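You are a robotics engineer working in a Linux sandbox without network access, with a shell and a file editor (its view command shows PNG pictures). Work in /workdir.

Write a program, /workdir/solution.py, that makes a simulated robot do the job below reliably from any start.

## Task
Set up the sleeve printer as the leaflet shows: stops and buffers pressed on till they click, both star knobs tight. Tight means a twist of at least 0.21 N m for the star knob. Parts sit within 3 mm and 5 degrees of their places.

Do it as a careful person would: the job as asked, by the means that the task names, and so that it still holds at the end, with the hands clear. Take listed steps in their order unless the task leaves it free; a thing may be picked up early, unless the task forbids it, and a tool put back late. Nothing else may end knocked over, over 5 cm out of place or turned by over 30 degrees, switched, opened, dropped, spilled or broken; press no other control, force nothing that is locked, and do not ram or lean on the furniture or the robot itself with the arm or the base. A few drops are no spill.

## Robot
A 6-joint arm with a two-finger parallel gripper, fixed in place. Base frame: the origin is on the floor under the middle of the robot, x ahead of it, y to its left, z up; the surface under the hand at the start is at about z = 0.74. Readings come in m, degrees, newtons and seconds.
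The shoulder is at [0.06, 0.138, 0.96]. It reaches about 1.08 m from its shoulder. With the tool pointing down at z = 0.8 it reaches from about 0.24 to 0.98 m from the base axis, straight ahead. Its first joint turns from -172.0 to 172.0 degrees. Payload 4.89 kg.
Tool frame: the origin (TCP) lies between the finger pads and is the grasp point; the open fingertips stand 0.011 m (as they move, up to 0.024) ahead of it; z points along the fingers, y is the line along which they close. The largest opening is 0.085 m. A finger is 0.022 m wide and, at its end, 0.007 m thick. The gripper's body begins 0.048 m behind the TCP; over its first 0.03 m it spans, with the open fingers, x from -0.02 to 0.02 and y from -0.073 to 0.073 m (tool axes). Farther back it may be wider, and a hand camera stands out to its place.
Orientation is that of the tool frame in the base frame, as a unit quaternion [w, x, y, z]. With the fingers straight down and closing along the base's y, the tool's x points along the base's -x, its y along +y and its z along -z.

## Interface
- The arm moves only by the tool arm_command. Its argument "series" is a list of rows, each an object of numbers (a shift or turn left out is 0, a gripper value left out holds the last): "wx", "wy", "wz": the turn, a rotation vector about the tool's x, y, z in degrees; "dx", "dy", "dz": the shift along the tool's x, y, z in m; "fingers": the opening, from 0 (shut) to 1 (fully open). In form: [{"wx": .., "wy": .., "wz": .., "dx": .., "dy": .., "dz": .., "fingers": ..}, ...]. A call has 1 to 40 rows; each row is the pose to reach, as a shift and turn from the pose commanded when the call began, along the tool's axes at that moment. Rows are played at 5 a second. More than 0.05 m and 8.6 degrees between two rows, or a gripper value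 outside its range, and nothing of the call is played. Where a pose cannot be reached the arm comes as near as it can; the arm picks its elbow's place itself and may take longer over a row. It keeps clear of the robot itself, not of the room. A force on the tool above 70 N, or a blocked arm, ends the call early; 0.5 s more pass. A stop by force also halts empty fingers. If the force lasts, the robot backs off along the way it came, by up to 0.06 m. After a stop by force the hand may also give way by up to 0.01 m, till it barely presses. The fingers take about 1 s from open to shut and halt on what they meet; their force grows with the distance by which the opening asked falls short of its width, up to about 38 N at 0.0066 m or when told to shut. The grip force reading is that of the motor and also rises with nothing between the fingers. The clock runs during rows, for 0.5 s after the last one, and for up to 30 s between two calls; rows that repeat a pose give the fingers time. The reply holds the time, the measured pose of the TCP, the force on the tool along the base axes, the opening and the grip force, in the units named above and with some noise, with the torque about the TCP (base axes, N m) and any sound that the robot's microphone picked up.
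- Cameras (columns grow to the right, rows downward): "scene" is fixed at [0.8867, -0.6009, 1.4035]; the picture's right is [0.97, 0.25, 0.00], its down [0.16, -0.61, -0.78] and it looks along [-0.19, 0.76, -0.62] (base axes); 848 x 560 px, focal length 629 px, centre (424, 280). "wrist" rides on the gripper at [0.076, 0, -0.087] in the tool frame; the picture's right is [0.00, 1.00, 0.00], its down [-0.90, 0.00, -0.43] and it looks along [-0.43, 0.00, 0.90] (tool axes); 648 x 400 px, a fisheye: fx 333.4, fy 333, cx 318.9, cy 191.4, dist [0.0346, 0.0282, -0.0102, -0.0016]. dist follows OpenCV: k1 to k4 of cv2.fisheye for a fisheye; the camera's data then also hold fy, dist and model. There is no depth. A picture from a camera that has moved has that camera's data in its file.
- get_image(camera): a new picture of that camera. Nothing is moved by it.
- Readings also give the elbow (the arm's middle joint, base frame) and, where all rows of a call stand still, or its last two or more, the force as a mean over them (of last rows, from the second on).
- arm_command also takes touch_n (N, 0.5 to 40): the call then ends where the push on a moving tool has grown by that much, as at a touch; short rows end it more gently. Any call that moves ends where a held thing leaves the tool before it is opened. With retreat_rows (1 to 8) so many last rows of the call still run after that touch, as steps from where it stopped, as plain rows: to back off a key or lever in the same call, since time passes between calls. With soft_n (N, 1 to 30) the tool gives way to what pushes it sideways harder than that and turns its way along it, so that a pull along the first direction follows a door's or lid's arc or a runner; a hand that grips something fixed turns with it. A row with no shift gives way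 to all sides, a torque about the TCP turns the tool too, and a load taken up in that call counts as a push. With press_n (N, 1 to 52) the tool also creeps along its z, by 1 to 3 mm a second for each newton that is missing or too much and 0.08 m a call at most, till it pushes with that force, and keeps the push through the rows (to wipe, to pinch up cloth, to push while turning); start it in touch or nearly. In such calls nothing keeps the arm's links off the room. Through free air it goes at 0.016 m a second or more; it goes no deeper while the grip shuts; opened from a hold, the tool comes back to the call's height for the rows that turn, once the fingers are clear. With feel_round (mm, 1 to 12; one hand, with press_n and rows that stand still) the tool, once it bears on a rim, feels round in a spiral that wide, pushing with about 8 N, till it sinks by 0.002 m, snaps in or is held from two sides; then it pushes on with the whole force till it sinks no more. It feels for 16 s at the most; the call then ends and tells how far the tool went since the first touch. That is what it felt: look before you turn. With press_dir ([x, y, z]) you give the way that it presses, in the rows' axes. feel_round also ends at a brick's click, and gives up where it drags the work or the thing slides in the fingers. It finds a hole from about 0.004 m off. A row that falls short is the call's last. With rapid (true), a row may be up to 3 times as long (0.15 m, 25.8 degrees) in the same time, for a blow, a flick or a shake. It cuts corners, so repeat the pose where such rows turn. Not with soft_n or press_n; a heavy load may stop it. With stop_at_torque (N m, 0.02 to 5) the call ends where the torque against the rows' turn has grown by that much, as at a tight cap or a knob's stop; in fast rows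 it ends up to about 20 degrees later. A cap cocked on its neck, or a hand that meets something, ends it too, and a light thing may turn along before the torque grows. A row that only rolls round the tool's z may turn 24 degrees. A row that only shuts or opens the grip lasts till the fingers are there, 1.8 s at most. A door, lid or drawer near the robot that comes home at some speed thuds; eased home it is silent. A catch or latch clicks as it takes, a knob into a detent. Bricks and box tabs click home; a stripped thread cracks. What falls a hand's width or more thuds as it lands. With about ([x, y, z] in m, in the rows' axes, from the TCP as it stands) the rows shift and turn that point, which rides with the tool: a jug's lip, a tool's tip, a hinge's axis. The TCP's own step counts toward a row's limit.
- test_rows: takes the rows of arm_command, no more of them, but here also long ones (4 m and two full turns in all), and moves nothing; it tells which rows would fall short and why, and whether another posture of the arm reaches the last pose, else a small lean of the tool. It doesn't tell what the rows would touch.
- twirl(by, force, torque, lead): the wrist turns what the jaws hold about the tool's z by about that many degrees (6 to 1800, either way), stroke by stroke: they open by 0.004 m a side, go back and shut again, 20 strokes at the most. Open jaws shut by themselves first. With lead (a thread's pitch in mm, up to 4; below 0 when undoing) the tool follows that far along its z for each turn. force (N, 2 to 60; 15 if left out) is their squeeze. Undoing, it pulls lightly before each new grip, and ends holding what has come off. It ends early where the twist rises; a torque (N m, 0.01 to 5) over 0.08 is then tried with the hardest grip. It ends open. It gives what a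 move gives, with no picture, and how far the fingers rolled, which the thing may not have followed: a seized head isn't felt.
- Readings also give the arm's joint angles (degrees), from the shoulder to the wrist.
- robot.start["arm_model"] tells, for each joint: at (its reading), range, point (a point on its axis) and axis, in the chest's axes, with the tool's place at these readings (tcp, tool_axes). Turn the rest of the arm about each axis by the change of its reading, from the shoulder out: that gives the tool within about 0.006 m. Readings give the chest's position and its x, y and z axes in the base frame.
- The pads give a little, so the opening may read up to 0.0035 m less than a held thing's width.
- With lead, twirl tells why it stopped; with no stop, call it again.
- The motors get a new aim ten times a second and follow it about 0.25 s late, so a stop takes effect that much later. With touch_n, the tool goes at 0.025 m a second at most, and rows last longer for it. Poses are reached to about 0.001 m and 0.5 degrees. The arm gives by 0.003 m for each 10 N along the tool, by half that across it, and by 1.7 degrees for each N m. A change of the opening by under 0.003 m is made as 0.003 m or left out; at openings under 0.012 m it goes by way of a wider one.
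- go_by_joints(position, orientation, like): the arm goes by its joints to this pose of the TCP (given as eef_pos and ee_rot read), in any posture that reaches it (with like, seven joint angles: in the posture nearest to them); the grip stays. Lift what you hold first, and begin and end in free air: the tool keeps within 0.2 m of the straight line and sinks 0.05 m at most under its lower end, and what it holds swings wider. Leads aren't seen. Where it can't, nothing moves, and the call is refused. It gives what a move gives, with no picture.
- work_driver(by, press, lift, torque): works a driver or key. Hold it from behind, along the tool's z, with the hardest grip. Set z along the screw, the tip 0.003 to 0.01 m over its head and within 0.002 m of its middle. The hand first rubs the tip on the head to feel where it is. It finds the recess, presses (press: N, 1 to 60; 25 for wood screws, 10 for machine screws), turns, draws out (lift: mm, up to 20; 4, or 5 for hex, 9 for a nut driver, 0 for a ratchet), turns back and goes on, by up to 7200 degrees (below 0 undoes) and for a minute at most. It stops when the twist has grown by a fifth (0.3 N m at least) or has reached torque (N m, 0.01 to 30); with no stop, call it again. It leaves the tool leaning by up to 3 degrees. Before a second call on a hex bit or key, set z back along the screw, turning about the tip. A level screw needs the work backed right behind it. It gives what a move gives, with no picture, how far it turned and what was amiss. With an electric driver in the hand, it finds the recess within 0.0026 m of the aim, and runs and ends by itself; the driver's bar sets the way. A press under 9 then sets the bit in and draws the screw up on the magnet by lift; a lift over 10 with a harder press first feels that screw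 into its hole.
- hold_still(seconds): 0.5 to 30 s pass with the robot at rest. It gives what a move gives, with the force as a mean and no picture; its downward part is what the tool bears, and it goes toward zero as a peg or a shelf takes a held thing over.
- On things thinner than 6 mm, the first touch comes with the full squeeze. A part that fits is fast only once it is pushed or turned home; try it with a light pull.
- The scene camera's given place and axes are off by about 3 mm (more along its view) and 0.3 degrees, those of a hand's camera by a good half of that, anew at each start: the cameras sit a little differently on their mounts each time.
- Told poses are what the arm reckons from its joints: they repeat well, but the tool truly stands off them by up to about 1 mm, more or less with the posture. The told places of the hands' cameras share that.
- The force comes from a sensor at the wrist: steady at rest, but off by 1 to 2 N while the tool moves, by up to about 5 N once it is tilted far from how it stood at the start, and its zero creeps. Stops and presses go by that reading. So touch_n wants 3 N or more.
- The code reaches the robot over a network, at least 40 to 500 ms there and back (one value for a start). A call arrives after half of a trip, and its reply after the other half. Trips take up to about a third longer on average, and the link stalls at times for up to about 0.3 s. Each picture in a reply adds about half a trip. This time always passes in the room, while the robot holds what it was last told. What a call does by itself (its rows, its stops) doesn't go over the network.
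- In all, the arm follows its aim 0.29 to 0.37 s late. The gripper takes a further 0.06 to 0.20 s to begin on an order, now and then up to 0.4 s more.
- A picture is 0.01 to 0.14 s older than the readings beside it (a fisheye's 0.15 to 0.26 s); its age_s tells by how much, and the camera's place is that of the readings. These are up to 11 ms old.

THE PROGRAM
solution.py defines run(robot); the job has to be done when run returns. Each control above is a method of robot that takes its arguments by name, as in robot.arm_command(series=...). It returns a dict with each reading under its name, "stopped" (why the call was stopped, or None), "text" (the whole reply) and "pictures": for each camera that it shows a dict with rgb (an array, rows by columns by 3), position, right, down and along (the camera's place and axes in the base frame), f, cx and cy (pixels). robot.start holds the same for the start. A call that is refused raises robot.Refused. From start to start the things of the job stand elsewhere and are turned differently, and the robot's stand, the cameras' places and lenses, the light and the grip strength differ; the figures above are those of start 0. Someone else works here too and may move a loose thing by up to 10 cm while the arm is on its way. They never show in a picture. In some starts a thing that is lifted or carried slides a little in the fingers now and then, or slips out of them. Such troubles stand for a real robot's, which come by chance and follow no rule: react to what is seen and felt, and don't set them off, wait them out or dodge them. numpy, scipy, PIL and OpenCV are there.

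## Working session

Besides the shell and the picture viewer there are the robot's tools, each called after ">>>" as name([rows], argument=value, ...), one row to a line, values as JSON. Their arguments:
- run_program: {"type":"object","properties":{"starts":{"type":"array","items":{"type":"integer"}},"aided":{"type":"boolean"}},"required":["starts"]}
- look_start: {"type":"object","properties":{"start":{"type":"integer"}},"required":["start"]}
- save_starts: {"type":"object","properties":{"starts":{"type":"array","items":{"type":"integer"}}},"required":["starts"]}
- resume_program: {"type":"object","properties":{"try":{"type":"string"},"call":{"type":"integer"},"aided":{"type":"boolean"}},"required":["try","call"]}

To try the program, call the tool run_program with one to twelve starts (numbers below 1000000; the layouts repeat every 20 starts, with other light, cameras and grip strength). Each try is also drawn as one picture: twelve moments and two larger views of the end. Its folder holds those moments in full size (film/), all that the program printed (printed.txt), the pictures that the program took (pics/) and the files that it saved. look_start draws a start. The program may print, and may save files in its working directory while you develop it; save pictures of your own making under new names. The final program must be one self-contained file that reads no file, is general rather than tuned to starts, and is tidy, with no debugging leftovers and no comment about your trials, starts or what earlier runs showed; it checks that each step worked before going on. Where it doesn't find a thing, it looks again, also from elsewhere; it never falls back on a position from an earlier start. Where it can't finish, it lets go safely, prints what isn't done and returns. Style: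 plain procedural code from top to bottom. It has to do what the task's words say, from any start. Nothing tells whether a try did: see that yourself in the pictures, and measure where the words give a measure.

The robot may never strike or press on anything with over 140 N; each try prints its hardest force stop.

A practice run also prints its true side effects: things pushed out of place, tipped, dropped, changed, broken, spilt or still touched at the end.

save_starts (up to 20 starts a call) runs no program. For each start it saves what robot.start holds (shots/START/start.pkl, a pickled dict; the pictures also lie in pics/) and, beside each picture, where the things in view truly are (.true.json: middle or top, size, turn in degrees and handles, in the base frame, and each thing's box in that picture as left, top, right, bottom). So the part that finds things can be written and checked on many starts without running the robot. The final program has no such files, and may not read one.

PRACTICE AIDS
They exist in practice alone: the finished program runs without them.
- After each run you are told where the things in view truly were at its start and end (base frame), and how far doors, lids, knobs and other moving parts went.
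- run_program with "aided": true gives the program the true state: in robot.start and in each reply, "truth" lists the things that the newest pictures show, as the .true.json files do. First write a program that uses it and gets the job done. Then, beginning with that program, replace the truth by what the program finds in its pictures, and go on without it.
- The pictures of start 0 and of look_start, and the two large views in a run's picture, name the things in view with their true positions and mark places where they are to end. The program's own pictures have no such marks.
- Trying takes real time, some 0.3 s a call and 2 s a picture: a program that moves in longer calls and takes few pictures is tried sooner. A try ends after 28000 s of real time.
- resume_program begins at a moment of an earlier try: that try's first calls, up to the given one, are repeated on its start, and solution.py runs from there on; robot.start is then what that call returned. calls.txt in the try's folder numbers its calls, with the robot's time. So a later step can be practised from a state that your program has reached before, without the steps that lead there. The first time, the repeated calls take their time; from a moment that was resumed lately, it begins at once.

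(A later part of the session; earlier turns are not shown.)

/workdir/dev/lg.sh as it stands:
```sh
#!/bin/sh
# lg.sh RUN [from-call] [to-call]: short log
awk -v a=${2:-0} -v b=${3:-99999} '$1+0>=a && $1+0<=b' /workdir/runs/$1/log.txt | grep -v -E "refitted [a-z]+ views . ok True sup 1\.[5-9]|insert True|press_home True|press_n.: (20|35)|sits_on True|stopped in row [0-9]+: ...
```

>>> run_program(starts=[116,132,160,161,163,167,172,173,174,178], aided=true)

```text
start 116: the program ran to its end; ended at 3562 s after 1311 calls; force stops 0; side effects: none; picture: runs/025_start116/film.png
truly, at the start (base frame, m): printer base middle [0.605, 0.216, 0.765], turned -45.0 degrees; printing bed middle [0.449, 0.395, 0.755], turned 47.0 degrees; orange screen middle [0.327, 0.579, 0.757], turned -74.0 degrees; clamp plate middle [0.703, -0.1, 0.75], turned -150.0 degrees; clamp plate middle [0.847, -0.051, 0.75], turned -42.0 degrees; small squeegee middle [0.887, 0.11, 0.788], turned -45.0 degrees; blank sleeve pack middle [0.867, -0.124, 0.756], turned 49.0 degrees; register stop middle [0.666, -0.024, 0.755], turned 69.0 degrees; register stop middle [0.79, -0.067, 0.755], turned 72.0 degrees; register stop middle [0.783, -0.112, 0.755], turned 138.0 degrees; rubber buffer middle [0.769, 0.016, 0.756], turned -175.0 degrees; rubber buffer middle [0.839, 0.054, 0.756], turned -45.0 degrees; star knob middle [0.793, 0.082, 0.758], turned 176.0 degrees; star knob middle [0.87, 0.028, 0.758], turned 135.0 degrees; screen board middle [0.382, 0.458, 0.743], turned -43.0 degrees; hinge plate middle [0.684, 0.296, 0.787], turned to -0.0 degrees (shut 0.0, open 100.0)
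truly, at the end (base frame, m): printer base middle [0.605, 0.216, 0.765], turned -45.0 degrees; orange screen middle [0.631, 0.243, 0.798], turned -45.0 degrees; clamp plate middle [0.612, 0.35, 0.814], turned 135.0 degrees; clamp plate middle [0.739, 0.224, 0.814], turned -45.0 degrees; small squeegee middle [0.625, 0.063, 0.809], turned -45.0 degrees; blank sleeve pack middle [0.501, 0.186, 0.777], turned -45.0 degrees; rubber buffer middle [0.499, 0.287, 0.777], turned -146.0 degrees; rubber buffer middle [0.676, 0.11, 0.777], turned -50.0 degrees; star knob middle [0.612, 0.35, 0.83], turned -125.0 degrees; star knob middle [0.739, 0.223, 0.83], turned 114.0 degrees; hinge plate middle [0.684, 0.296, 0.787], turned to -0.0 degrees (shut 0.0, open 100.0); press parts board middle [0.841, -0.014, 0.754], turned -45.0 degrees
truly, parts that move: hinge plate turns from 0 (shut) to 100 (open) degrees: -0 at the start, -0 to -0 on the way, -0 at the end
The printer is set up.

start 132: the program ran to its end; ended at 4388 s after 1771 calls; force stops 0; side effects: none; picture: runs/025_start132/film.png
truly, at the start (base frame, m): printer base middle [0.66, 0.017, 0.765], turned -134.0 degrees; printing bed middle [0.542, 0.212, 0.754], turned 62.0 degrees; orange screen middle [0.299, 0.339, 0.757], turned 17.0 degrees; clamp plate middle [0.813, -0.152, 0.75], turned -41.0 degrees; clamp plate middle [0.859, -0.203, 0.75], turned -130.0 degrees; small squeegee middle [0.923, -0.072, 0.788], turned -41.0 degrees; blank sleeve pack middle [0.938, -0.272, 0.756], turned 49.0 degrees; register stop middle [0.776, -0.196, 0.755], turned -114.0 degrees; register stop middle [0.904, -0.125, 0.755], turned 89.0 degrees; register stop middle [0.761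, -0.263, 0.755], turned -22.0 degrees; rubber buffer middle [0.801, -0.08, 0.75], turned 128.0 degrees; rubber buffer middle [0.915, -0.207, 0.756], turned 127.0 degrees; star knob middle [1.029, -0.133, 0.758], turned -89.0 degrees; star knob middle [0.869, -0.266, 0.758], turned -28.0 degrees; hinge plate middle [0.741, -0.062, 0.787], turned to -0.0 degrees (shut 0.0, open 100.0); screen board middle [0.41, 0.276, 0.743], turned -45.0 degrees
truly, at the end (base frame, m): printer base middle [0.66, 0.017, 0.765], turned -134.0 degrees; orange screen middle [0.688, -0.01, 0.798], turned -135.0 degrees; clamp plate middle [0.795, 0.011, 0.814], turned -134.0 degrees; clamp plate middle [0.669, -0.118, 0.814], turned -134.0 degrees; small squeegee middle [0.509, -0.003, 0.809], turned 45.0 degrees; blank sleeve pack middle [0.629, 0.12, 0.777], turned 45.0 degrees; star knob middle [0.795, 0.011, 0.83], turned -35.0 degrees; star knob middle [0.669, -0.118, 0.83], turned -37.0 degrees; hinge plate middle [0.741, -0.062, 0.787], turned to -0.0 degrees (shut 0.0, open 100.0); screen board middle [0.41, 0.276, 0.743], turned -45.0 degrees; printer leaflet middle [0.852, 0.275, 0.873], turned -49.0 degrees
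truly, parts that move: hinge plate turns from 0 (shut) to 100 (open) degrees: -0 at the start, -0 to -0 on the way, -0 at the end
The printer is set up.

start 160: the program ran to its end; ended at 11672 s after 4441 calls; force stops 0; side effects: sp buffer0 on the floor; picture: runs/025_start160/film.png
truly, at the start (base frame, m): printer base middle [0.605, 0.216, 0.765], turned -45.0 degrees; printing bed middle [0.452, 0.429, 0.755], turned 52.0 degrees; orange screen middle [0.297, 0.562, 0.757], turned 46.0 degrees; clamp plate middle [0.977, 0.045, 0.75], turned -168.0 degrees; clamp plate middle [0.781, -0.099, 0.75], turned -75.0 degrees; small squeegee middle [0.887, 0.11, 0.788], turned -45.0 degrees; blank sleeve pack middle [0.914, -0.115, 0.756], turned -132.0 degrees; register stop middle [0.752, -0.157, 0.749], turned -117.0 degrees; register stop middle [0.88, -0.019, 0.755], turned -20.0 degrees; register stop middle [0.926, 0.014, 0.755], turned -175.0 degrees; rubber buffer middle [0.632, -0.057, 0.749], turned 141.0 degrees; rubber buffer middle [0.839, -0.035, 0.756], turned 159.0 degrees; star knob middle [0.817, 0.058, 0.758], turned -170.0 degrees; star knob middle [0.87, 0.028, 0.758], turned 135.0 degrees
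truly, at the end (base frame, m): printer base middle [0.605, 0.216, 0.765], turned -45.0 degrees; printing bed middle [0.632, 0.243, 0.776], turned 135.0 degrees; orange screen middle [0.632, 0.243, 0.798], turned -45.0 degrees; clamp plate middle [0.739, 0.223, 0.814], turned 135.0 degrees; clamp plate middle [0.612, 0.351, 0.814], turned -45.0 degrees; small squeegee middle [0.754, 0.094, 0.767], turned 45.0 degrees; blank sleeve pack middle [0.501, 0.186, 0.777], turned 135.0 degrees; rubber buffer middle [0.361, -0.545, 0.01], turned 117.0 degrees; star knob middle [0.612, 0.35, 0.83], turned 177.0 degrees; star knob middle [0.811, 0.152, 0.752], turned -29.0 degrees; press parts board middle [0.853, -0.026, 0.754], turned -45.0 degrees; hinge plate middle [0.684, 0.296, 0.787], turned to -0.0 degrees (shut 0.0, open 100.0)
truly, parts that move: hinge plate turns from 0 (shut) to 100 (open) degrees: -0 at the start, -0 to -0 on the way, -0 at the end
  return _methods._mean(a, axis=axis, dtype=dtype,
  ret = um.true_divide(
gave up no loose buffer was found
gave up no loose knob was found
gave up the squeegee would not go on
The printer is set up.

start 161: the program ran to its end; ended at 3838 s after 1525 calls; force stops 0; side effects: none; picture: runs/025_start161/film.png
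truly, at the start (base frame, m): printer base middle [0.675, 0.145, 0.765], turned -45.0 degrees; printing bed middle [0.512, 0.343, 0.755], turned 47.0 degrees; orange screen middle [0.36, 0.424, 0.757], turned 47.0 degrees; clamp plate middle [0.814, -0.039, 0.75], turned -25.0 degrees; clamp plate middle [0.847, -0.091, 0.75], turned -160.0 degrees; small squeegee middle [0.958, 0.039, 0.788], turned -45.0 degrees; blank sleeve pack middle [0.96, -0.161, 0.756], turned 45.0 degrees; register stop middle [1.036, -0.028, 0.755], turned -11.0 degrees; register stop middle [0.814, -0.151, 0.755], turned -99.0 degrees; register stop middle [0.839, -0.2, 0.755], turned -159.0 degrees; rubber buffer middle [0.748, -0.154, 0.75], turned 38.0 degrees; rubber buffer middle [0.87, -0.158, 0.756], turned 161.0 degrees; star knob middle [0.859, 0.001, 0.758], turned -149.0 degrees; star knob middle [0.924, -0.03, 0.758], turned -64.0 degrees; hinge plate middle [0.755, 0.225, 0.787], turned to -0.0 degrees (shut 0.0, open 100.0); press parts board middle [0.912, -0.085, 0.754], turned -45.0 degrees
truly, at the end (base frame, m): printer base middle [0.675, 0.145, 0.765], turned -45.0 degrees; orange screen middle [0.703, 0.172, 0.798], turned -45.0 degrees; clamp plate middle [0.683, 0.28, 0.814], turned -45.0 degrees; clamp plate middle [0.811, 0.152, 0.814], turned 135.0 degrees; small squeegee middle [0.694, -0.006, 0.809], turned -45.0 degrees; blank sleeve pack middle [0.572, 0.116, 0.777], turned 135.0 degrees; rubber buffer middle [0.57, 0.216, 0.777], turned -5.0 degrees; rubber buffer middle [0.746, 0.039, 0.777], turned 179.0 degrees; star knob middle [0.81, 0.152, 0.83], turned -125.0 degrees; star knob middle [0.683, 0.28, 0.83], turned 175.0 degrees; hinge plate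 middle [0.755, 0.225, 0.787], turned to -0.0 degrees (shut 0.0, open 100.0); press parts board middle [0.912, -0.085, 0.754], turned -45.0 degrees
truly, parts that move: hinge plate turns from 0 (shut) to 100 (open) degrees: -0 at the start, -0 to -0 on the way, -0 at the end
The printer is set up.

start 163: the program ran to its end; ended at 4518 s after 1645 calls; force stops 0; side effects: none; picture: runs/025_start163/film.png
truly, at the start (base frame, m): printer base middle [0.569, 0.11, 0.765], turned -45.0 degrees; printing bed middle [0.428, 0.311, 0.755], turned 49.0 degrees; orange screen middle [0.245, 0.416, 0.757], turned 84.0 degrees; clamp plate middle [0.733, -0.084, 0.75], turned -47.0 degrees; clamp plate middle [0.788, -0.142, 0.75], turned -47.0 degrees; small squeegee middle [0.85, -0.015, 0.788], turned -47.0 degrees; blank sleeve pack middle [0.833, -0.253, 0.756], turned -143.0 degrees; register stop middle [0.651, -0.116, 0.755], turned -74.0 degrees; register stop middle [0.712, -0.17, 0.755], turned -93.0 degrees; register stop middle [0.794, -0.096, 0.755], turned 119.0 degrees; rubber buffer middle [0.945, -0.091, 0.756], turned -180.0 degrees; rubber buffer middle [0.838, -0.164, 0.756], turned 136.0 degrees; star knob middle [0.773, -0.022, 0.758], turned -160.0 degrees; star knob middle [0.882, -0.089, 0.758], turned -154.0 degrees; screen board middle [0.359, 0.371, 0.743], turned -41.0 degrees; hinge plate middle [0.649, 0.189, 0.787], turned to -0.0 degrees (shut 0.0, open 100.0)
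truly, at the end (base frame, m): printer base middle [0.569, 0.11, 0.765], turned -45.0 degrees; orange screen middle [0.596, 0.137, 0.798], turned -45.0 degrees; clamp plate middle [0.576, 0.245, 0.814], turned -45.0 degrees; clamp plate middle [0.703, 0.118, 0.814], turned -45.0 degrees; small squeegee middle [0.588, -0.042, 0.809], turned -45.0 degrees; blank sleeve pack middle [0.466, 0.08, 0.777], turned 135.0 degrees; rubber buffer middle [0.64, 0.004, 0.777], turned -161.0 degrees; rubber buffer middle [0.463, 0.181, 0.777], turned -141.0 degrees; star knob middle [0.576, 0.244, 0.83], turned 53.0 degrees; star knob middle [0.704, 0.117, 0.83], turned -66.0 degrees; press parts board middle [0.8, -0.138, 0.754], turned -47.0 degrees
truly, parts that move: hinge plate turns from 0 (shut) to 100 (open) degrees: -0 at the start, -0 to -0 on the way, -0 at the end
The printer is set up.

start 167: the program ran to its end; ended at 4523 s after 1839 calls; force stops 0; side effects: none; picture: runs/025_start167/film.png
truly, at the start (base frame, m): printer base middle [0.64, 0.18, 0.765], turned -45.0 degrees; printing bed middle [0.458, 0.393, 0.755], turned 46.0 degrees; orange screen middle [0.36, 0.49, 0.757], turned 46.0 degrees; clamp plate middle [1.015, 0.009, 0.75], turned 83.0 degrees; clamp plate middle [0.829, -0.112, 0.75], turned 168.0 degrees; small squeegee middle [0.923, 0.074, 0.788], turned -45.0 degrees; blank sleeve pack middle [0.925, -0.126, 0.756], turned 45.0 degrees; register stop middle [0.789, -0.204, 0.749], turned 160.0 degrees; register stop middle [0.783, -0.131, 0.755], turned -139.0 degrees; register stop middle [0.868, -0.043, 0.755], turned 48.0 degrees; rubber buffer middle [0.807, 0.016, 0.756], turned 122.0 degrees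; rubber buffer middle [0.798, -0.069, 0.756], turned 135.0 degrees; star knob middle [0.851, 0.068, 0.758], turned -101.0 degrees; star knob middle [0.88, 0.016, 0.758], turned 114.0 degrees
truly, at the end (base frame, m): printer base middle [0.64, 0.18, 0.765], turned -45.0 degrees; orange screen middle [0.667, 0.207, 0.798], turned -45.0 degrees; clamp plate middle [0.648, 0.315, 0.814], turned 135.0 degrees; clamp plate middle [0.775, 0.188, 0.814], turned 135.0 degrees; small squeegee middle [0.658, 0.029, 0.809], turned -45.0 degrees; blank sleeve pack middle [0.537, 0.15, 0.777], turned -45.0 degrees; star knob middle [0.647, 0.315, 0.83], turned -128.0 degrees; press parts board middle [0.877, -0.049, 0.754], turned -45.0 degrees; hinge plate middle [0.72, 0.26, 0.787], turned to -0.0 degrees (shut 0.0, open 100.0)
truly, parts that move: hinge plate turns from 0 (shut) to 100 (open) degrees: -0 at the start, -0 to -0 on the way, -0 at the end
The printer is set up.

start 172: the program ran to its end; ended at 4544 s after 1723 calls; force stops 0; side effects: none; picture: runs/025_start172/film.png
truly, at the start (base frame, m): printer base middle [0.66, 0.017, 0.765], turned -134.0 degrees; printing bed middle [0.542, 0.212, 0.754], turned 62.0 degrees; orange screen middle [0.299, 0.339, 0.757], turned 17.0 degrees; clamp plate middle [0.813, -0.152, 0.75], turned -41.0 degrees; clamp plate middle [0.859, -0.203, 0.75], turned -130.0 degrees; small squeegee middle [0.923, -0.072, 0.788], turned -41.0 degrees; blank sleeve pack middle [0.938, -0.272, 0.756], turned 49.0 degrees; register stop middle [0.776, -0.196, 0.755], turned -114.0 degrees; register stop middle [0.904, -0.125, 0.755], turned 89.0 degrees; register stop middle [0.761, -0.263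, 0.755], turned -22.0 degrees; rubber buffer middle [0.801, -0.08, 0.75], turned 128.0 degrees; rubber buffer middle [0.915, -0.207, 0.756], turned 127.0 degrees; star knob middle [1.029, -0.133, 0.758], turned -89.0 degrees; star knob middle [0.869, -0.266, 0.758], turned -28.0 degrees; screen board middle [0.41, 0.276, 0.743], turned -45.0 degrees; hinge plate middle [0.741, -0.062, 0.787], turned to -0.0 degrees (shut 0.0, open 100.0)
truly, at the end (base frame, m): printer base middle [0.66, 0.017, 0.765], turned -134.0 degrees; orange screen middle [0.688, -0.009, 0.798], turned -135.0 degrees; clamp plate middle [0.794, 0.011, 0.814], turned 46.0 degrees; clamp plate middle [0.669, -0.117, 0.814], turned -134.0 degrees; small squeegee middle [0.511, -0.002, 0.809], turned -134.0 degrees; blank sleeve pack middle [0.63, 0.12, 0.777], turned 46.0 degrees; star knob middle [0.795, 0.011, 0.83], turned -96.0 degrees; star knob middle [0.669, -0.118, 0.83], turned -34.0 degrees; hinge plate middle [0.741, -0.062, 0.787], turned to -0.0 degrees (shut 0.0, open 100.0); screen board middle [0.41, 0.276, 0.743], turned -45.0 degrees; printer leaflet middle [0.852, 0.275, 0.873], turned -49.0 degrees
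truly, parts that move: hinge plate turns from 0 (shut) to 100 (open) degrees: -0 at the start, -0 to -0 on the way, -0 at the end
The printer is set up.

start 173: the program ran to its end; ended at 3810 s after 1498 calls; force stops 0; side effects: none; picture: runs/025_start173/film.png
truly, at the start (base frame, m): printer base middle [0.605, 0.216, 0.765], turned -45.0 degrees; printing bed middle [0.435, 0.383, 0.755], turned 45.0 degrees; orange screen middle [0.314, 0.576, 0.757], turned 157.0 degrees; clamp plate middle [0.793, 0.022, 0.75], turned 48.0 degrees; clamp plate middle [0.849, -0.021, 0.75], turned -26.0 degrees; small squeegee middle [0.887, 0.11, 0.788], turned -45.0 degrees; blank sleeve pack middle [0.948, -0.038, 0.756], turned -142.0 degrees; register stop middle [0.661, -0.04, 0.755], turned -166.0 degrees; register stop middle [0.784, -0.035, 0.755], turned -134.0 degrees; register stop middle [0.728, -0.079, 0.755], turned 69.0 degrees; rubber buffer middle [0.965, 0.074, 0.756], turned -108.0 degrees; rubber buffer middle [0.82, -0.059, 0.756], turned 126.0 degrees; star knob middle [0.817, 0.081, 0.758], turned 135.0 degrees; star knob middle [0.905, 0.033, 0.758], turned 23.0 degrees; screen board middle [0.37, 0.448, 0.743], turned -45.0 degrees; hinge plate middle [0.684, 0.296, 0.787], turned to -0.0 degrees (shut 0.0, open 100.0)
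truly, at the end (base frame, m): printer base middle [0.605, 0.216, 0.765], turned -45.0 degrees; orange screen middle [0.632, 0.242, 0.798], turned -45.0 degrees; clamp plate middle [0.612, 0.351, 0.814], turned 135.0 degrees; clamp plate middle [0.739, 0.223, 0.814], turned -45.0 degrees; small squeegee middle [0.623, 0.064, 0.809], turned -45.0 degrees; blank sleeve pack middle [0.502, 0.186, 0.777], turned 135.0 degrees; rubber buffer middle [0.676, 0.11, 0.777], turned -101.0 degrees; star knob middle [0.612, 0.35, 0.83], turned 109.0 degrees; star knob middle [0.739, 0.223, 0.83], turned 116.0 degrees; press parts board middle [0.842, -0.014, 0.754], turned -45.0 degrees
truly, parts that move: hinge plate turns from 0 (shut) to 100 (open) degrees: -0 at the start, -0 to 0.1 on the way, -0 at the end
The printer is set up.

start 174: the program ran to its end; ended at 5070 s after 2153 calls; force stops 0; side effects: none; picture: runs/025_start174/film.png
truly, at the start (base frame, m): printer base middle [0.675, 0.216, 0.765], turned -45.0 degrees; printing bed middle [0.498, 0.393, 0.755], turned 51.0 degrees; orange screen middle [0.38, 0.558, 0.757], turned 21.0 degrees; clamp plate middle [0.87, 0.028, 0.75], turned 119.0 degrees; clamp plate middle [0.882, -0.061, 0.75], turned 47.0 degrees; small squeegee middle [0.958, 0.11, 0.788], turned -45.0 degrees; blank sleeve pack middle [0.938, -0.176, 0.755], turned 83.0 degrees; register stop middle [0.746, -0.063, 0.755], turned 40.0 degrees; register stop middle [0.846, -0.034, 0.755], turned 145.0 degrees; register stop middle [0.972, -0.012, 0.755], turned 141.0 degrees; rubber buffer middle [1.04, 0.05, 0.756], turned -106.0 degrees; rubber buffer middle [0.832, -0.121, 0.756], turned 172.0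 degrees; star knob middle [0.874, 0.115, 0.758], turned 72.0 degrees; star knob middle [0.8, -0.05, 0.758], turned 141.0 degrees; hinge plate middle [0.755, 0.296, 0.787], turned to -0.0 degrees (shut 0.0, open 100.0); screen board middle [0.426, 0.451, 0.743], turned -39.0 degrees
truly, at the end (base frame, m): printer base middle [0.675, 0.216, 0.765], turned -45.0 degrees; orange screen middle [0.702, 0.243, 0.798], turned -45.0 degrees; clamp plate middle [0.683, 0.351, 0.814], turned 135.0 degrees; clamp plate middle [0.81, 0.223, 0.814], turned 135.0 degrees; small squeegee middle [0.693, 0.064, 0.809], turned 135.0 degrees; blank sleeve pack middle [0.571, 0.187, 0.777], turned 135.0 degrees; star knob middle [0.791, 0.327, 0.754], turned -102.0 degrees; star knob middle [0.683, 0.35, 0.83], turned -125.0 degrees; press parts board middle [0.912, -0.014, 0.754], turned -45.0 degrees; hinge plate middle [0.755, 0.295, 0.787], turned to -0.0 degrees (shut 0.0, open 100.0)
truly, parts that move: hinge plate turns from 0 (shut) to 100 (open) degrees: -0 at the start, -0 to 0.1 on the way, -0 at the end
gave up no loose knob was found
The printer is set up.

start 178: the program ran to its end; ended at 4926 s after 2012 calls; force stops 0; side effects: sp stop0 on the floor; picture: runs/025_start178/film.png
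truly, at the start (base frame, m): printer base middle [0.569, 0.18, 0.765], turned -45.0 degrees; printing bed middle [0.396, 0.386, 0.755], turned 44.0 degrees; orange screen middle [0.352, 0.545, 0.757], turned -125.0 degrees; clamp plate middle [0.738, 0.002, 0.75], turned -45.0 degrees; clamp plate middle [0.832, -0.057, 0.75], turned 62.0 degrees; small squeegee middle [0.852, 0.074, 0.788], turned -45.0 degrees; blank sleeve pack middle [0.945, -0.091, 0.755], turned 42.0 degrees; register stop middle [0.615, -0.074, 0.755], turned -145.0 degrees; register stop middle [0.688, -0.108, 0.755], turned 135.0 degrees; register stop middle [0.775, -0.054, 0.755], turned -72.0 degrees; rubber buffer middle [0.689, -0.032, 0.756], turned 135.0 degrees; rubber buffer middle [0.783, -0.095, 0.756], turned 31.0 degrees; star knob middle [0.677, -0.152, 0.752], turned 127.0 degrees; star knob middle [0.719, -0.071, 0.758], turned -50.0 degrees; screen board middle [0.331, 0.452, 0.743], turned -46.0 degrees; hinge plate middle [0.649, 0.26, 0.787], turned to -0.0 degrees (shut 0.0, open 100.0)
truly, at the end (base frame, m): printer base middle [0.569, 0.18, 0.765], turned -45.0 degrees; orange screen middle [0.596, 0.207, 0.798], turned -45.0 degrees; clamp plate middle [0.577, 0.315, 0.814], turned -45.0 degrees; clamp plate middle [0.704, 0.187, 0.814], turned -45.0 degrees; small squeegee middle [0.586, 0.03, 0.809], turned -45.0 degrees; blank sleeve pack middle [0.466, 0.151, 0.777], turned -45.0 degrees; star knob middle [0.577, 0.315, 0.83], turned -123.0 degrees; star knob middle [0.704, 0.187, 0.83], turned -4.0 degrees; hinge plate middle [0.649, 0.26, 0.787], turned to -0.0 degrees (shut 0.0, open 100.0); press parts board middle [0.806, -0.049, 0.754], turned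 -45.0 degrees
truly, parts that move: hinge plate turns from 0 (shut) to 100 (open) degrees: -0 at the start, -0 to 0.1 on the way, -0 at the end
gave up no loose stop was found
The printer is set up.
```

```bash
cd /workdir; for s in 174 160; do echo == $s; grep -n -E "DROP|GAVE|=====" runs/025_start$s/log.txt | sed -E 's/ +/ /g' | cut -c1-130; done; n=$(grep -E "DROP knob" runs/025_start174/log.txt | awk '{print $1}'); dev/lg.sh 025_start174 $n $((n+330)) | head -70
```

```text
== 174
8: 71 173 DROP bed 1 3 4 [-245.3 -47.7 85. ][ 133.6 -120.1 -0.3]
45: 230 517 install ======== bed done (24s)
50: 256 576 DROP stop 3 0 12 [-65.6 -0.4 92.4][ -8.3 179.4 -0.1]
93: 447 1014 install ======== stop done (55s)
108: 497 1130 install ======== stop done 
124: 551 1251 install ======== stop done 
129: 578 1312 DROP buffer 3 5 6 [-125.1 -24.8 94.9][ 90.1 -155.8 0.5]
143: 608 1378 install ======== buffer done 
162: 706 1606 install ======== buffer done (25s)
166: 726 1654 DROP screen 0 5 8 [-522.8 27.1 66. ][ 97.6 -151.1 -0.4]
183: 780 1779 install ======== screen done (6s)
188: 804 1831 DROP plate 2 0 19 [222.6 16.8 113.3][ 23. 178.2 0.2]
211: 915 2064 install ======== plate done (16s)
261:1231 2786 install ======== plate done (67s)
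269:1265 2858 DROP knob 2 13 16 [-90.3 99.8 147.2][-90. 155.7 0.6]
303:1445 3417 install ======== knob done (39s)
331:1854 4402 GAVE UP no loose knob was found
336:1876 4452 DROP pack 3 5 7 [-51.4 -94. 116. ][ -0.4 179.9 0.3]
347:1896 4494 install ======== pack done 
354:1952 4603 DROP squeegee 0 6 8 [275. 124.7 112.1][ 0. 179.5 0.3]
364:1981 4663 DROP squeegee 2 0 14 [232.3 79.5 162. ][ -0.4 179.4 0.6]
410:2152 5067 install ======== squeegee done (36s)
== 160
8: 71 184 DROP bed 1 3 7 [-253.5 -4.7 143.4][ 134.4 -119.1 -0.4]
31: 168 422 install ======== bed done (21s)
35: 190 476 DROP stop 0 4 8 [357.7 28. 63.8][ 31.2 -177.2 0.6]
56: 251 636 install ======== stop done (11s)
72: 302 765 install ======== stop done 
88: 352 892 install ======== stop done 
93: 388 987 DROP buffer 0 5 8 [ 215.1 -189.5 57. ][ -91.6 -107.8 -37.3]
120: 542 1375 install ======== buffer done (35s)
133: 900 2356 GAVE UP no loose buffer was found
138: 920 2410 DROP screen 1 5 7 [-524.6 -7.5 149. ][ 127.9 -126.5 -0.5]
161:1048 2727 install ======== screen done (25s)
167:1070 2779 DROP plate 1 5 7 [366.1 124.3 143.9][ 84.5 -157.9 0.3]
201:1324 3384 install ======== plate done (44s)
213:1365 3480 install ======== plate done 
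236:1428 3789 install ======== knob done 
244:1460 3862 DROP knob 2 10 13 [ 90.3 101.5 150. ][-90. 155.8 -0.2]
263:1865 5045 GAVE UP no loose knob was found
269:1882 5088 DROP pack 1 6 7 [452.2 -14.9 143.7][-130.2 123.7 -0.6]
292:2041 5471 install ======== pack done (31s)
297:2058 5514 DROP squeegee 2 12 14 [119.3 -93.8 191.1][ 0.4 179.9 -0.1]
316:2189 5833 DROP squeegee 3 5 18 [256.9 -92.3 202.6][-29.1 166.1 23.8]
586:4439 11667 GAVE UP the squeegee would not go on
1265 2858 DROP knob 2 13 16 [-90.3 99.8 147.2][-90. 155.7 0.6]
1267 2861 travel FAILED goal [682.9 350. 877. ][-23.4 178.2 -0.1] at [682.4 349.7 886.8][-23.6 178.2 0.4] 
1267 2861 insert False [-0.6 -0.1 35.8][ 0.3 -0. 0.1] 
1267 2861 let_go at [-189.7 288.9 107.7][ 0.2 0.1 15.1] F [0.0, 0.0, 0.3]
1269 2865 put_down done 
1278 2886 refitted knob views 3 ok False sup 0.60 share 0.36 n 161 col 0.20 moved 26.4 
1278 2886 measure knob False [682.9 350. 837.1] tilt 0.1 err [-113.1 -1. 83.1] yaw -2.0 tilt 0.1/90 STALE 
1291 2911 refitted knob views 3 ok False sup 0.06 share 0.39 n 168 col 0.00 moved 31.2 
1291 2911 measure knob False [872.1 60.9 757.7] tilt 0.0 err [ 72.1 110.9 -0.3] yaw -21.0 tilt 0.0/0 STALE 
1369 3092 survey missing ['knob'] (32s)
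1378 3113 refitted knob views 3 ok False sup 0.79 share 0.45 n 159 col 0.26 moved 26.4 
1378 3113 measure knob False [682.9 350. 837.1] tilt 0.1 err [-113.1 -1. 83.1] yaw -2.0 tilt 0.1/90 
1391 3139 measure knob True [799.5 -50.4 758. ] tilt 0.0 err [-0.5 -0.4 -0. ] yaw -0.5 tilt 0.0/0 
1400 3159 measure plate True [683.5 350.4 813.9] tilt 0.0 err [ 0.5 -0.6 -0.1] yaw 0.0 tilt 0.0/0 
1400 3159 plan_move tip [0. 0. 9.] w 30.6 open 42.6 lean 0/0 roll 25/-56 to [-90. 100.5 78. ] 
1408 3181 pick True w 28.5 F [-0.6, 0.8, -0.2] off [ 0.1 -0. 0.2][ 0. -0.2 0. ] first 0.90 
1417 3199 slide knob True [-0. 0. 0.1] 0.0 err [ 0.2 -0.9 -0.5] yaw 0.0 tilt 0.1/0
1418 3202 let_go at [-0. 0.3 0.5][-0.2 -0.3 0.1] F [-1.6, 0.1, 0.6]
1428 3223 measure knob True [682.8 349.8 838.1] tilt 0.8 err [-0.2 -0.2 0.1] yaw 0.2 tilt 0.8/0 
1434 3306 > twirl {'by': 1800, 'lead': 1.25, 'torque': 0.36} z 0.8574 F [0.0, 0.7, 0.1] T [-0.08, 0.01, -0.02] w 0.0437 fingers rolled: 1110.0 | strokes: 7
1435 3372 > twirl {'by': 1800, 'lead': 1.25, 'torque': 0.36} z 0.8546 F [-0.9, 0.3, 0.0] T [-0.03, -0.1, -0.03] w 0.0437 fingers rolled: 900.0 | strokes: 6
1436 3398 > twirl {'by': 1800, 'lead': 1.25, 'torque': 0.36} z 0.8543 F [-0.9, 0.3, 0.2] T [-0.03, -0.12, -0.02] w 0.0437 fingers rolled: 128.0 | strokes: 3 | stopped: th
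1437 3401 tighten True 
1445 3417 measure knob True [682.8 349.8 830.4] tilt 0.0 err [-0.2 -0.2 0.4] yaw -0.3 tilt 0.0/0 
1445 3417 install ======== knob done (39s)
1453 3434 refitted knob views 3 ok False sup 0.59 share 0.42 n 268 col 0.39 moved 22.7 
1453 3434 measure knob False [810.1 222.7 837.1] tilt 0.1 err [ 14.1 -128.3 83.1] yaw -2.0 tilt 0.1/90 
1493 3528 survey missing [] (25s)
1506 3561 refitted knob views 3 ok True sup 1.08 share 0.54 n 248 col 0.61 moved 0.6 
1506 3561 measure knob True [795.9 350.3 754.2] tilt 94.2 err [-0.1 -0.7 0.2] yaw -5.8 tilt 94.2/90 
1515 3579 refitted plate views 3 ok True sup 1.30 share 0.76 n 222 col 0.43 moved 0.3 
1515 3579 measure plate True [809.9 222.4 814.2] tilt 0.0 err [-0.1 -0.6 0.2] yaw -0.1 tilt 0.0/0 
1515 3579 plan_move none 
1515 3579 plan_move tip [ 0. 3.5 20.5] w 34 open 46 lean 6/0 roll 30/48 to [236.8 -76.8 22.7] 
1525 3607 pick True w 29.3 F [-0.1, 0.8, -0.8] off [0. 0. 0.4][ 0. -0.3 -0. ] first 0.55 
1525 3607 let_go at [-176. -21.1 -313.4][ 2.3 -47.8 -5.2] F [-0.1, 0.8, -0.8]
1527 3610 put_down done 
1537 3632 refitted knob views 3 ok False sup 0.67 share 0.44 n 235 col 0.25 moved 17.8 
1537 3632 measure knob False [810.1 222.7 837.1] tilt 0.1 err [ 19.1 -104.3 83.1] yaw -3.0 tilt 0.1/90 
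1545 3650 refitted knob views 3 ok False sup -0.19 share 0.26 n 147 col 0.00 moved 13.6 
1545 3650 measure knob False [794.4 -17. 762.7] tilt 90.0 err [ 3.4 -344. 8.7] yaw 12.0 tilt 90.0/90 
```

View /workdir/runs/025_start174/film.png

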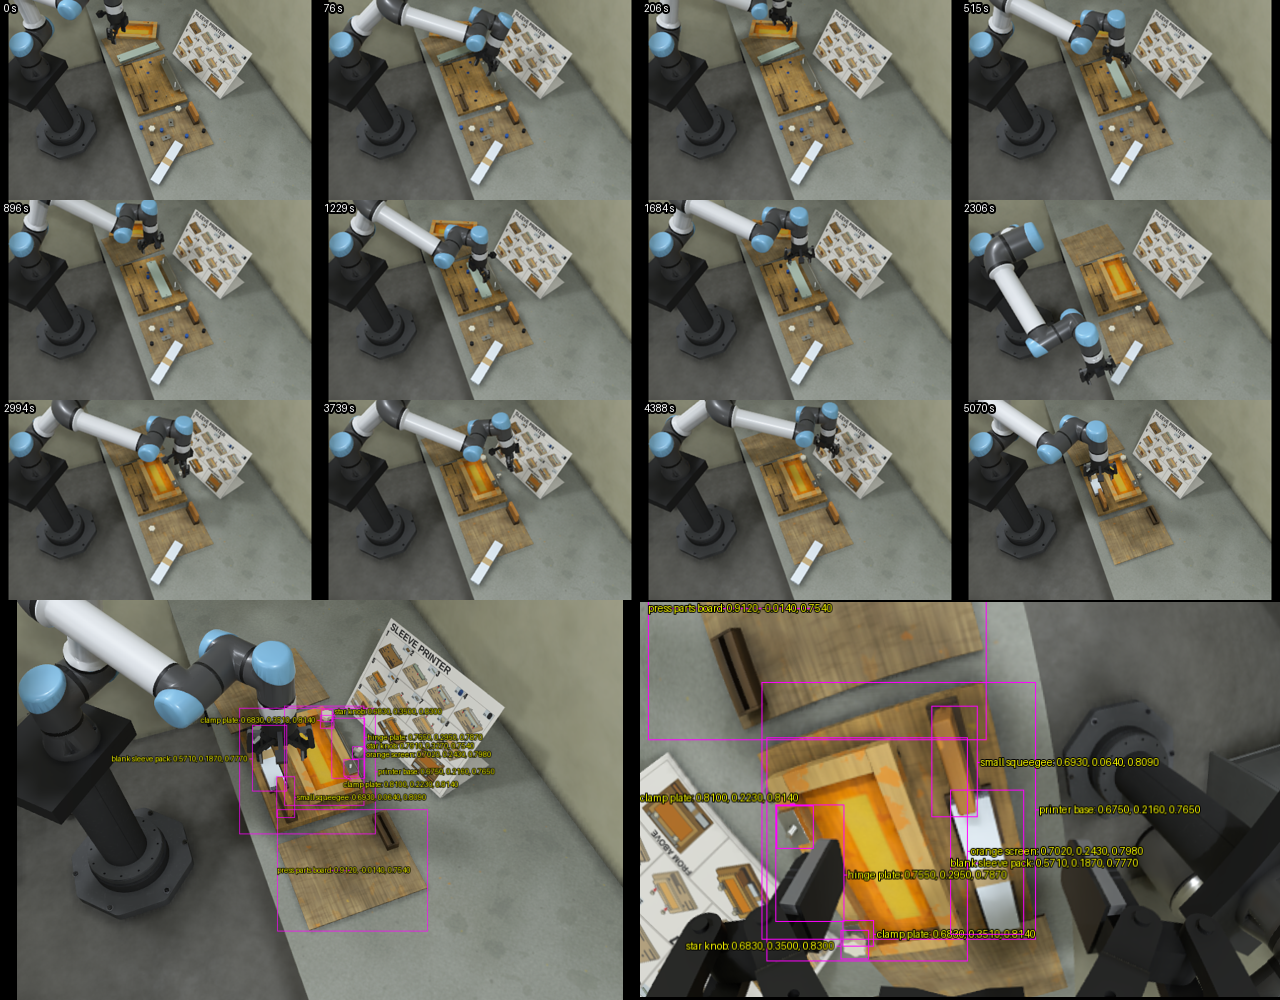

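```bash
cd /workdir; dev/lg.sh 025_start174 1515 1860 | cut -c1-150; echo; dev/lg.sh 025_start160 1455 1866| cut -c1-150; echo; dev/lg.sh 025_start160 2185 2700| cut -c1-150
```

```text
1515 3579 refitted plate views 3 ok True sup 1.30 share 0.76 n 222 col 0.43 moved 0.3 
1515 3579 measure plate True [809.9 222.4 814.2] tilt 0.0 err [-0.1 -0.6 0.2] yaw -0.1 tilt 0.0/0 
1515 3579 plan_move none 
1515 3579 plan_move tip [ 0. 3.5 20.5] w 34 open 46 lean 6/0 roll 30/48 to [236.8 -76.8 22.7] 
1525 3607 pick True w 29.3 F [-0.1, 0.8, -0.8] off [0. 0. 0.4][ 0. -0.3 -0. ] first 0.55 
1525 3607 let_go at [-176. -21.1 -313.4][ 2.3 -47.8 -5.2] F [-0.1, 0.8, -0.8]
1527 3610 put_down done 
1537 3632 refitted knob views 3 ok False sup 0.67 share 0.44 n 235 col 0.25 moved 17.8 
1537 3632 measure knob False [810.1 222.7 837.1] tilt 0.1 err [ 19.1 -104.3 83.1] yaw -3.0 tilt 0.1/90 
1545 3650 refitted knob views 3 ok False sup -0.19 share 0.26 n 147 col 0.00 moved 13.6 
1545 3650 measure knob False [794.4 -17. 762.7] tilt 90.0 err [ 3.4 -344. 8.7] yaw 12.0 tilt 90.0/90 
1622 3843 survey missing ['knob'] (33s)
1630 3862 refitted knob views 3 ok False sup 0.71 share 0.50 n 236 col 0.28 moved 17.8 
1630 3862 measure knob False [810.1 222.7 837.1] tilt 0.1 err [ 19.1 -104.3 83.1] yaw -3.0 tilt 0.1/90 
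1707 4043 survey missing ['knob'] (29s)
1716 4064 refitted knob views 3 ok False sup 0.73 share 0.50 n 229 col 0.27 moved 21.9 
1716 4064 measure knob False [810.1 222.7 837.1] tilt 0.1 err [ 19.1 -104.3 83.1] yaw -3.0 tilt 0.1/90 
1798 4268 survey missing ['knob'] (41s)
1807 4288 refitted knob views 3 ok False sup 0.85 share 0.54 n 213 col 0.36 moved 19.6 
1807 4288 measure knob False [810.1 222.7 837.1] tilt 0.1 err [ 19.1 -104.3 83.1] yaw -3.0 tilt 0.1/90 
1854 4402 survey missing [] (25s)
1854 4402 GAVE UP no loose knob was found

1458 3857 pick True w 28.3 F [0.3, -1.0, -0.8] off [ 0.4 -0. -0.1][-0. -0. -0.] first 0.85 
1460 3862 DROP knob 2 10 13 [ 90.3 101.5 150. ][-90. 155.8 -0.2]
1462 3866 travel FAILED goal [739.6 223.8 876.7][-23.6 178.4 0.1] at [740.1 224. 890. ][-23.6 178.3 -0.2] 
1462 3866 insert False [ 0.6 0. 39.3][-0.2 -0. 0. ] 
1462 3866 let_go at [-68.8 182.9 111.9][-0.1 -0.1 15.1] F [0.9, -0.4, 0.0]
1464 3870 put_down done 
1473 3892 refitted knob views 3 ok False sup 0.61 share 0.34 n 145 col 0.08 moved 25.2 
1473 3892 measure knob False [739.3 223.7 837.6] tilt 0.1 err [-72.7 73.7 82.6] yaw -15.9 tilt 0.1/168 STALE 
1486 3918 refitted knob views 3 ok False sup -0.42 share 0.09 n 145 col 0.00 moved 22.7 
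1486 3918 measure knob False [808.6 41. 757.5] tilt 0.0 err [ -3.4 -109. 2.5] yaw 29.0 tilt 0.0/168 STALE 
1575 4175 survey missing ['leaflet', 'knob'] (50s)
1585 4200 refitted knob views 3 ok False sup 0.70 share 0.39 n 184 col 0.22 moved 21.9 
1585 4200 measure knob False [739.3 223.7 837.6] tilt 0.1 err [-72.7 73.7 82.6] yaw -15.9 tilt 0.1/168 
1671 4451 survey missing ['leaflet', 'buffer', 'knob'] (67s)
1680 4475 refitted knob views 3 ok False sup 0.45 share 0.32 n 240 col 0.18 moved 10.9 
1680 4475 measure knob False [739.3 223.7 837.6] tilt 0.1 err [-72.7 73.7 82.6] yaw -15.9 tilt 0.1/168 
1772 4762 survey missing ['leaflet', 'buffer', 'knob'] (75s)
1782 4789 refitted knob views 3 ok False sup 0.46 share 0.32 n 267 col 0.23 moved 22.1 
1782 4789 measure knob False [739.3 223.7 837.6] tilt 0.1 err [-72.7 73.7 82.6] yaw -15.9 tilt 0.1/168 
1865 5045 survey missing ['leaflet', 'buffer'] (68s)
1865 5045 GAVE UP no loose knob was found

2186 5824 pick True w 78.0 F [1.0, 0.8, 0.0] off [0.2 0. 0.6][-0. 0.1 -0. ] first 0.59 
2189 5833 > arm_command {} z 0.9424 F [2.0, -1.0, 0.4] T [0.12, 0.36, 0.1] w 0.0852 heard: thud
2189 5833 DROP squeegee 3 5 18 [256.9 -92.3 202.6][-29.1 166.1 23.8]
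2191 5837 travel FAILED goal [746.8 -83.3 862.7][ 35.1 131.1 -14.6] at [721.1 -30.8 942.4][ 35.6 160.1 16.1] 
2191 5837 let_go at [105.5 -68.1 41.3][10.3 11.9 33. ] F [2.1, -1.0, 0.5]
2193 5842 put_down done 
2202 5865 refitted squeegee views 3 ok False sup 0.53 share 0.41 n 217 col 0.08 moved 9.0 
2202 5865 measure squeegee False [623.1 64.9 808.4] tilt 0.1 err [-122.9 -37.1 34.4] yaw -89.9 tilt 0.1/135 
2210 5884 refitted squeegee views 3 ok False sup -0.24 share 0.14 n 242 col 0.00 moved 4.8 
2210 5884 measure squeegee False [752.1 -86.3 790.5] tilt 90.0 err [ 6.1 -188.3 16.5] yaw -13.9 tilt 90.0/135 
2297 6111 survey missing ['leaflet', 'buffer'] (30s)
2307 6136 refitted squeegee views 3 ok False sup 0.48 share 0.37 n 177 col 0.15 moved 13.2 
2307 6136 measure squeegee False [623.1 64.9 808.4] tilt 0.1 err [-122.9 -37.1 34.4] yaw -89.9 tilt 0.1/135 
2315 6154 refitted squeegee views 3 ok True sup 1.41 share 0.61 n 252 col 0.70 moved 2.4 
2315 6154 measure squeegee True [745.6 102.9 772.6] tilt 134.3 err [-0.4 0.9 -1.4] yaw -0.1 tilt 134.3/135 
2315 6154 plan_move none 
2315 6154 plan_move none 
2315 6154 plan_move none 
2315 6154 plan_move none 
2320 6177 > arm_command {'press_n': 6} z 0.784 F [1.8, -1.4, 0.8] T [0.23, 0.32, 0.01] w 0.0 
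2331 6202 refitted squeegee views 3 ok False sup 0.52 share 0.38 n 210 col 0.09 moved 10.3 
2331 6202 measure squeegee False [623.1 64.9 808.4] tilt 0.1 err [-122.9 -36.1 35.4] yaw -89.9 tilt 0.1/133 
2339 6221 refitted squeegee views 3 ok False sup -0.21 share 0.18 n 210 col 0.08 moved 23.2 
2339 6221 measure squeegee False [777.6 46.9 772.6] tilt 134.3 err [ 31.6 -54.1 -0.4] yaw -0.1 tilt 134.3/133 
2414 6413 survey missing ['leaflet', 'buffer'] (23s)
2424 6438 refitted squeegee views 3 ok False sup 0.42 share 0.34 n 207 col 0.13 moved 16.0 
2424 6438 measure squeegee False [623.1 64.9 808.4] tilt 0.1 err [-122.9 -36.1 35.4] yaw -89.9 tilt 0.1/133 
2432 6456 measure squeegee True [745.3 102.6 773.2] tilt 131.4 err [-0.7 1.6 0.2] yaw 0.1 tilt 131.4/133 
2432 6456 plan_move none 
2432 6456 plan_move none 
2432 6456 plan_move none 
2432 6456 plan_move none 
2437 6481 > arm_command {'press_n': 6} z 0.7783 F [1.5, -2.3, 0.0] T [0.34, 0.27, 0.0] w 0.0 
2447 6505 refitted squeegee views 3 ok False sup 0.51 share 0.41 n 174 col 0.15 moved 11.8 
2447 6505 measure squeegee False [623.1 64.9 808.4] tilt 0.1 err [-122.9 -36.1 35.4] yaw -89.9 tilt 0.1/133 
2455 6523 refitted squeegee views 3 ok False sup -0.09 share 0.21 n 257 col 0.07 moved 3.5 
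2455 6523 measure squeegee False [778.3 45.6 773.2] tilt 131.4 err [ 32.3 -55.4 0.2] yaw 0.1 tilt 131.4/133 
2536 6724 survey missing ['leaflet', 'buffer'] (30s)
2546 6749 refitted squeegee views 3 ok False sup 0.44 share 0.37 n 198 col 0.10 moved 7.8 
2546 6749 measure squeegee False [623.1 64.9 808.4] tilt 0.1 err [-122.9 -36.1 35.4] yaw -89.9 tilt 0.1/133 
2554 6767 measure squeegee True [745.4 102.8 773.5] tilt 131.4 err [-0.6 1.8 0.5] yaw 0.1 tilt 131.4/133 
2554 6767 plan_move none 
2554 6767 plan_move none 
2554 6767 plan_move none 
2554 6767 plan_move none 
2558 6786 > arm_command {'press_n': 6} z 0.776 F [1.6, -1.6, 0.4] T [0.24, 0.29, 0.0] w 0.0 
2568 6809 refitted squeegee views 3 ok False sup 0.51 share 0.40 n 212 col 0.07 moved 15.3 
2568 6809 measure squeegee False [623.1 64.9 808.4] tilt 0.1 err [-123.9 -36.1 36.4] yaw -89.9 tilt 0.1/131 
2576 6827 refitted squeegee views 3 ok False sup -0.04 share 0.24 n 269 col 0.06 moved 2.0 
2576 6827 measure squeegee False [791.7 56.5 773.5] tilt 131.4 err [ 44.7 -44.5 1.5] yaw 0.1 tilt 131.4/131 
2670 7083 survey missing ['leaflet', 'buffer'] (33s)
2680 7108 refitted squeegee views 3 ok False sup 0.50 share 0.37 n 215 col 0.10 moved 9.1 
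2680 7108 measure squeegee False [623.1 64.9 808.4] tilt 0.1 err [-123.9 -36.1 36.4] yaw -89.9 tilt 0.1/131 
2688 7126 measure squeegee True [746.4 102. 772.2] tilt 129.4 err [-0.6 1. 0.2] yaw 0.1 tilt 129.4/131 
2688 7126 plan_move none 
2688 7126 plan_move none 
2688 7126 plan_move none 
2688 7126 plan_move none 
2693 7149 > arm_command {'press_n': 6} z 0.7746 F [2.1, -2.0, 0.2] T [0.28, 0.39, 0.02] w 0.0 
```

```bash
cd /workdir; ls runs/025_start160/pics | grep scene | head; head -8 runs/025_start160/log.txt | cut -c1-200; python3 - <<'E'
import cv2,numpy as np,glob
fs=sorted(glob.glob('/workdir/runs/025_start*/pics/000_scene.png'))
print(len(fs))
ims=[cv2.resize(cv2.imread(f),(424,280)) for f in fs]
for f,i in zip(fs,ims): cv2.putText(i,f.split('start')[1][:3],(5,20),0,.7,(0,0,255),2)
while len(ims)%4: ims.append(ims[0]*0)
cv2.imwrite('/workdir/v/scenes.png',np.vstack([np.hstack(ims[i:i+4]) for i in range(0,len(ims),4)]))
E
```

```text
000_scene.json
000_scene.png
001_scene.json
001_scene.png
025_scene.json
025_scene.png
  44    94  calibrate 2.70 8 mount [ 74.3   0.5 -89. ][-20.1 -19.9  88.4] base [604.7 216.3 740. ][  0.1  -0.  -44.9] 
  44    94  calibrate 0.20 17 mount [ 74.3   0.4 -88.9][-20.2 -19.8  88.5] base [604.7 216.3 739.9][  0.1  -0.1 -44.9] 
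  53   129 survey missing ['leaflet'] (21s)
  62   160   refitted bed views 3 ok True sup 1.87 share 0.95 n 388 col 0.81 moved 0.3 
  62   160  measure bed True [451.8 429.2 755.2] tilt 0.2 err [-0.2  0.2  0.2] yaw -0.0 tilt 0.2/0 
  62   160  plan_move tip [-48.   0.   3.] w 56 open 68 lean 0/0 roll -19/59 to [ 0.  38.  27.4] 
  70   182  pick True w 55.9 F [0.2, 0.1, -3.9] off [ 0.2 -0.   0.8][-0.   0.2 -0. ] first 0.85 
  71   184    DROP bed 1 3 7 [-253.5   -4.7  143.4][ 134.4 -119.1   -0.4]
10
```

View /workdir/v/scenes.png

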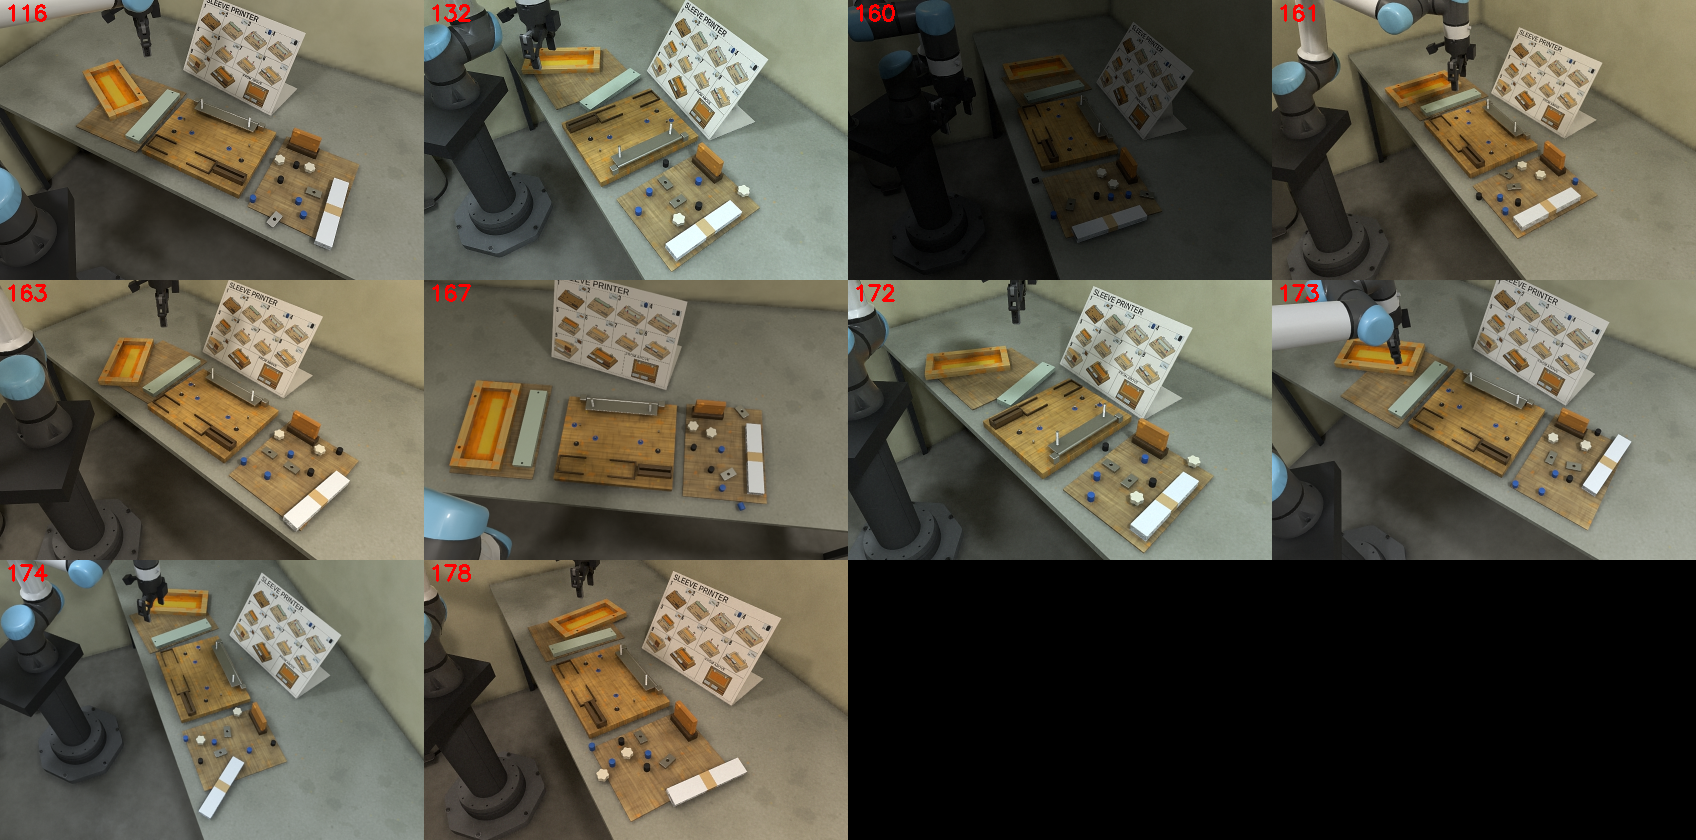

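>>> save_starts(starts=[160,300,301,302,303,304,305,306,307,308,309,310,311,312,313,314,315,316,317,318])

```text
shots/160: start.pkl, pics/000_scene.true.json, pics/000_wrist.true.json
shots/300: start.pkl, pics/000_scene.true.json, pics/000_wrist.true.json
shots/301: start.pkl, pics/000_scene.true.json, pics/000_wrist.true.json
shots/302: start.pkl, pics/000_scene.true.json, pics/000_wrist.true.json
shots/303: start.pkl, pics/000_scene.true.json, pics/000_wrist.true.json
shots/304: start.pkl, pics/000_scene.true.json, pics/000_wrist.true.json
shots/305: start.pkl, pics/000_scene.true.json, pics/000_wrist.true.json
shots/306: start.pkl, pics/000_scene.true.json, pics/000_wrist.true.json
shots/307: start.pkl, pics/000_scene.true.json, pics/000_wrist.true.json
shots/308: start.pkl, pics/000_scene.true.json, pics/000_wrist.true.json
shots/309: start.pkl, pics/000_scene.true.json, pics/000_wrist.true.json
shots/310: start.pkl, pics/000_scene.true.json, pics/000_wrist.true.json
shots/311: start.pkl, pics/000_scene.true.json, pics/000_wrist.true.json
shots/312: start.pkl, pics/000_scene.true.json, pics/000_wrist.true.json
shots/313: start.pkl, pics/000_scene.true.json, pics/000_wrist.true.json
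shots/314: start.pkl, pics/000_scene.true.json, pics/000_wrist.true.json
shots/315: start.pkl, pics/000_scene.true.json, pics/000_wrist.true.json
shots/316: start.pkl, pics/000_scene.true.json, pics/000_wrist.true.json
shots/317: start.pkl, pics/000_scene.true.json, pics/000_wrist.true.json
shots/318: start.pkl, pics/000_scene.true.json, pics/000_wrist.true.json
```

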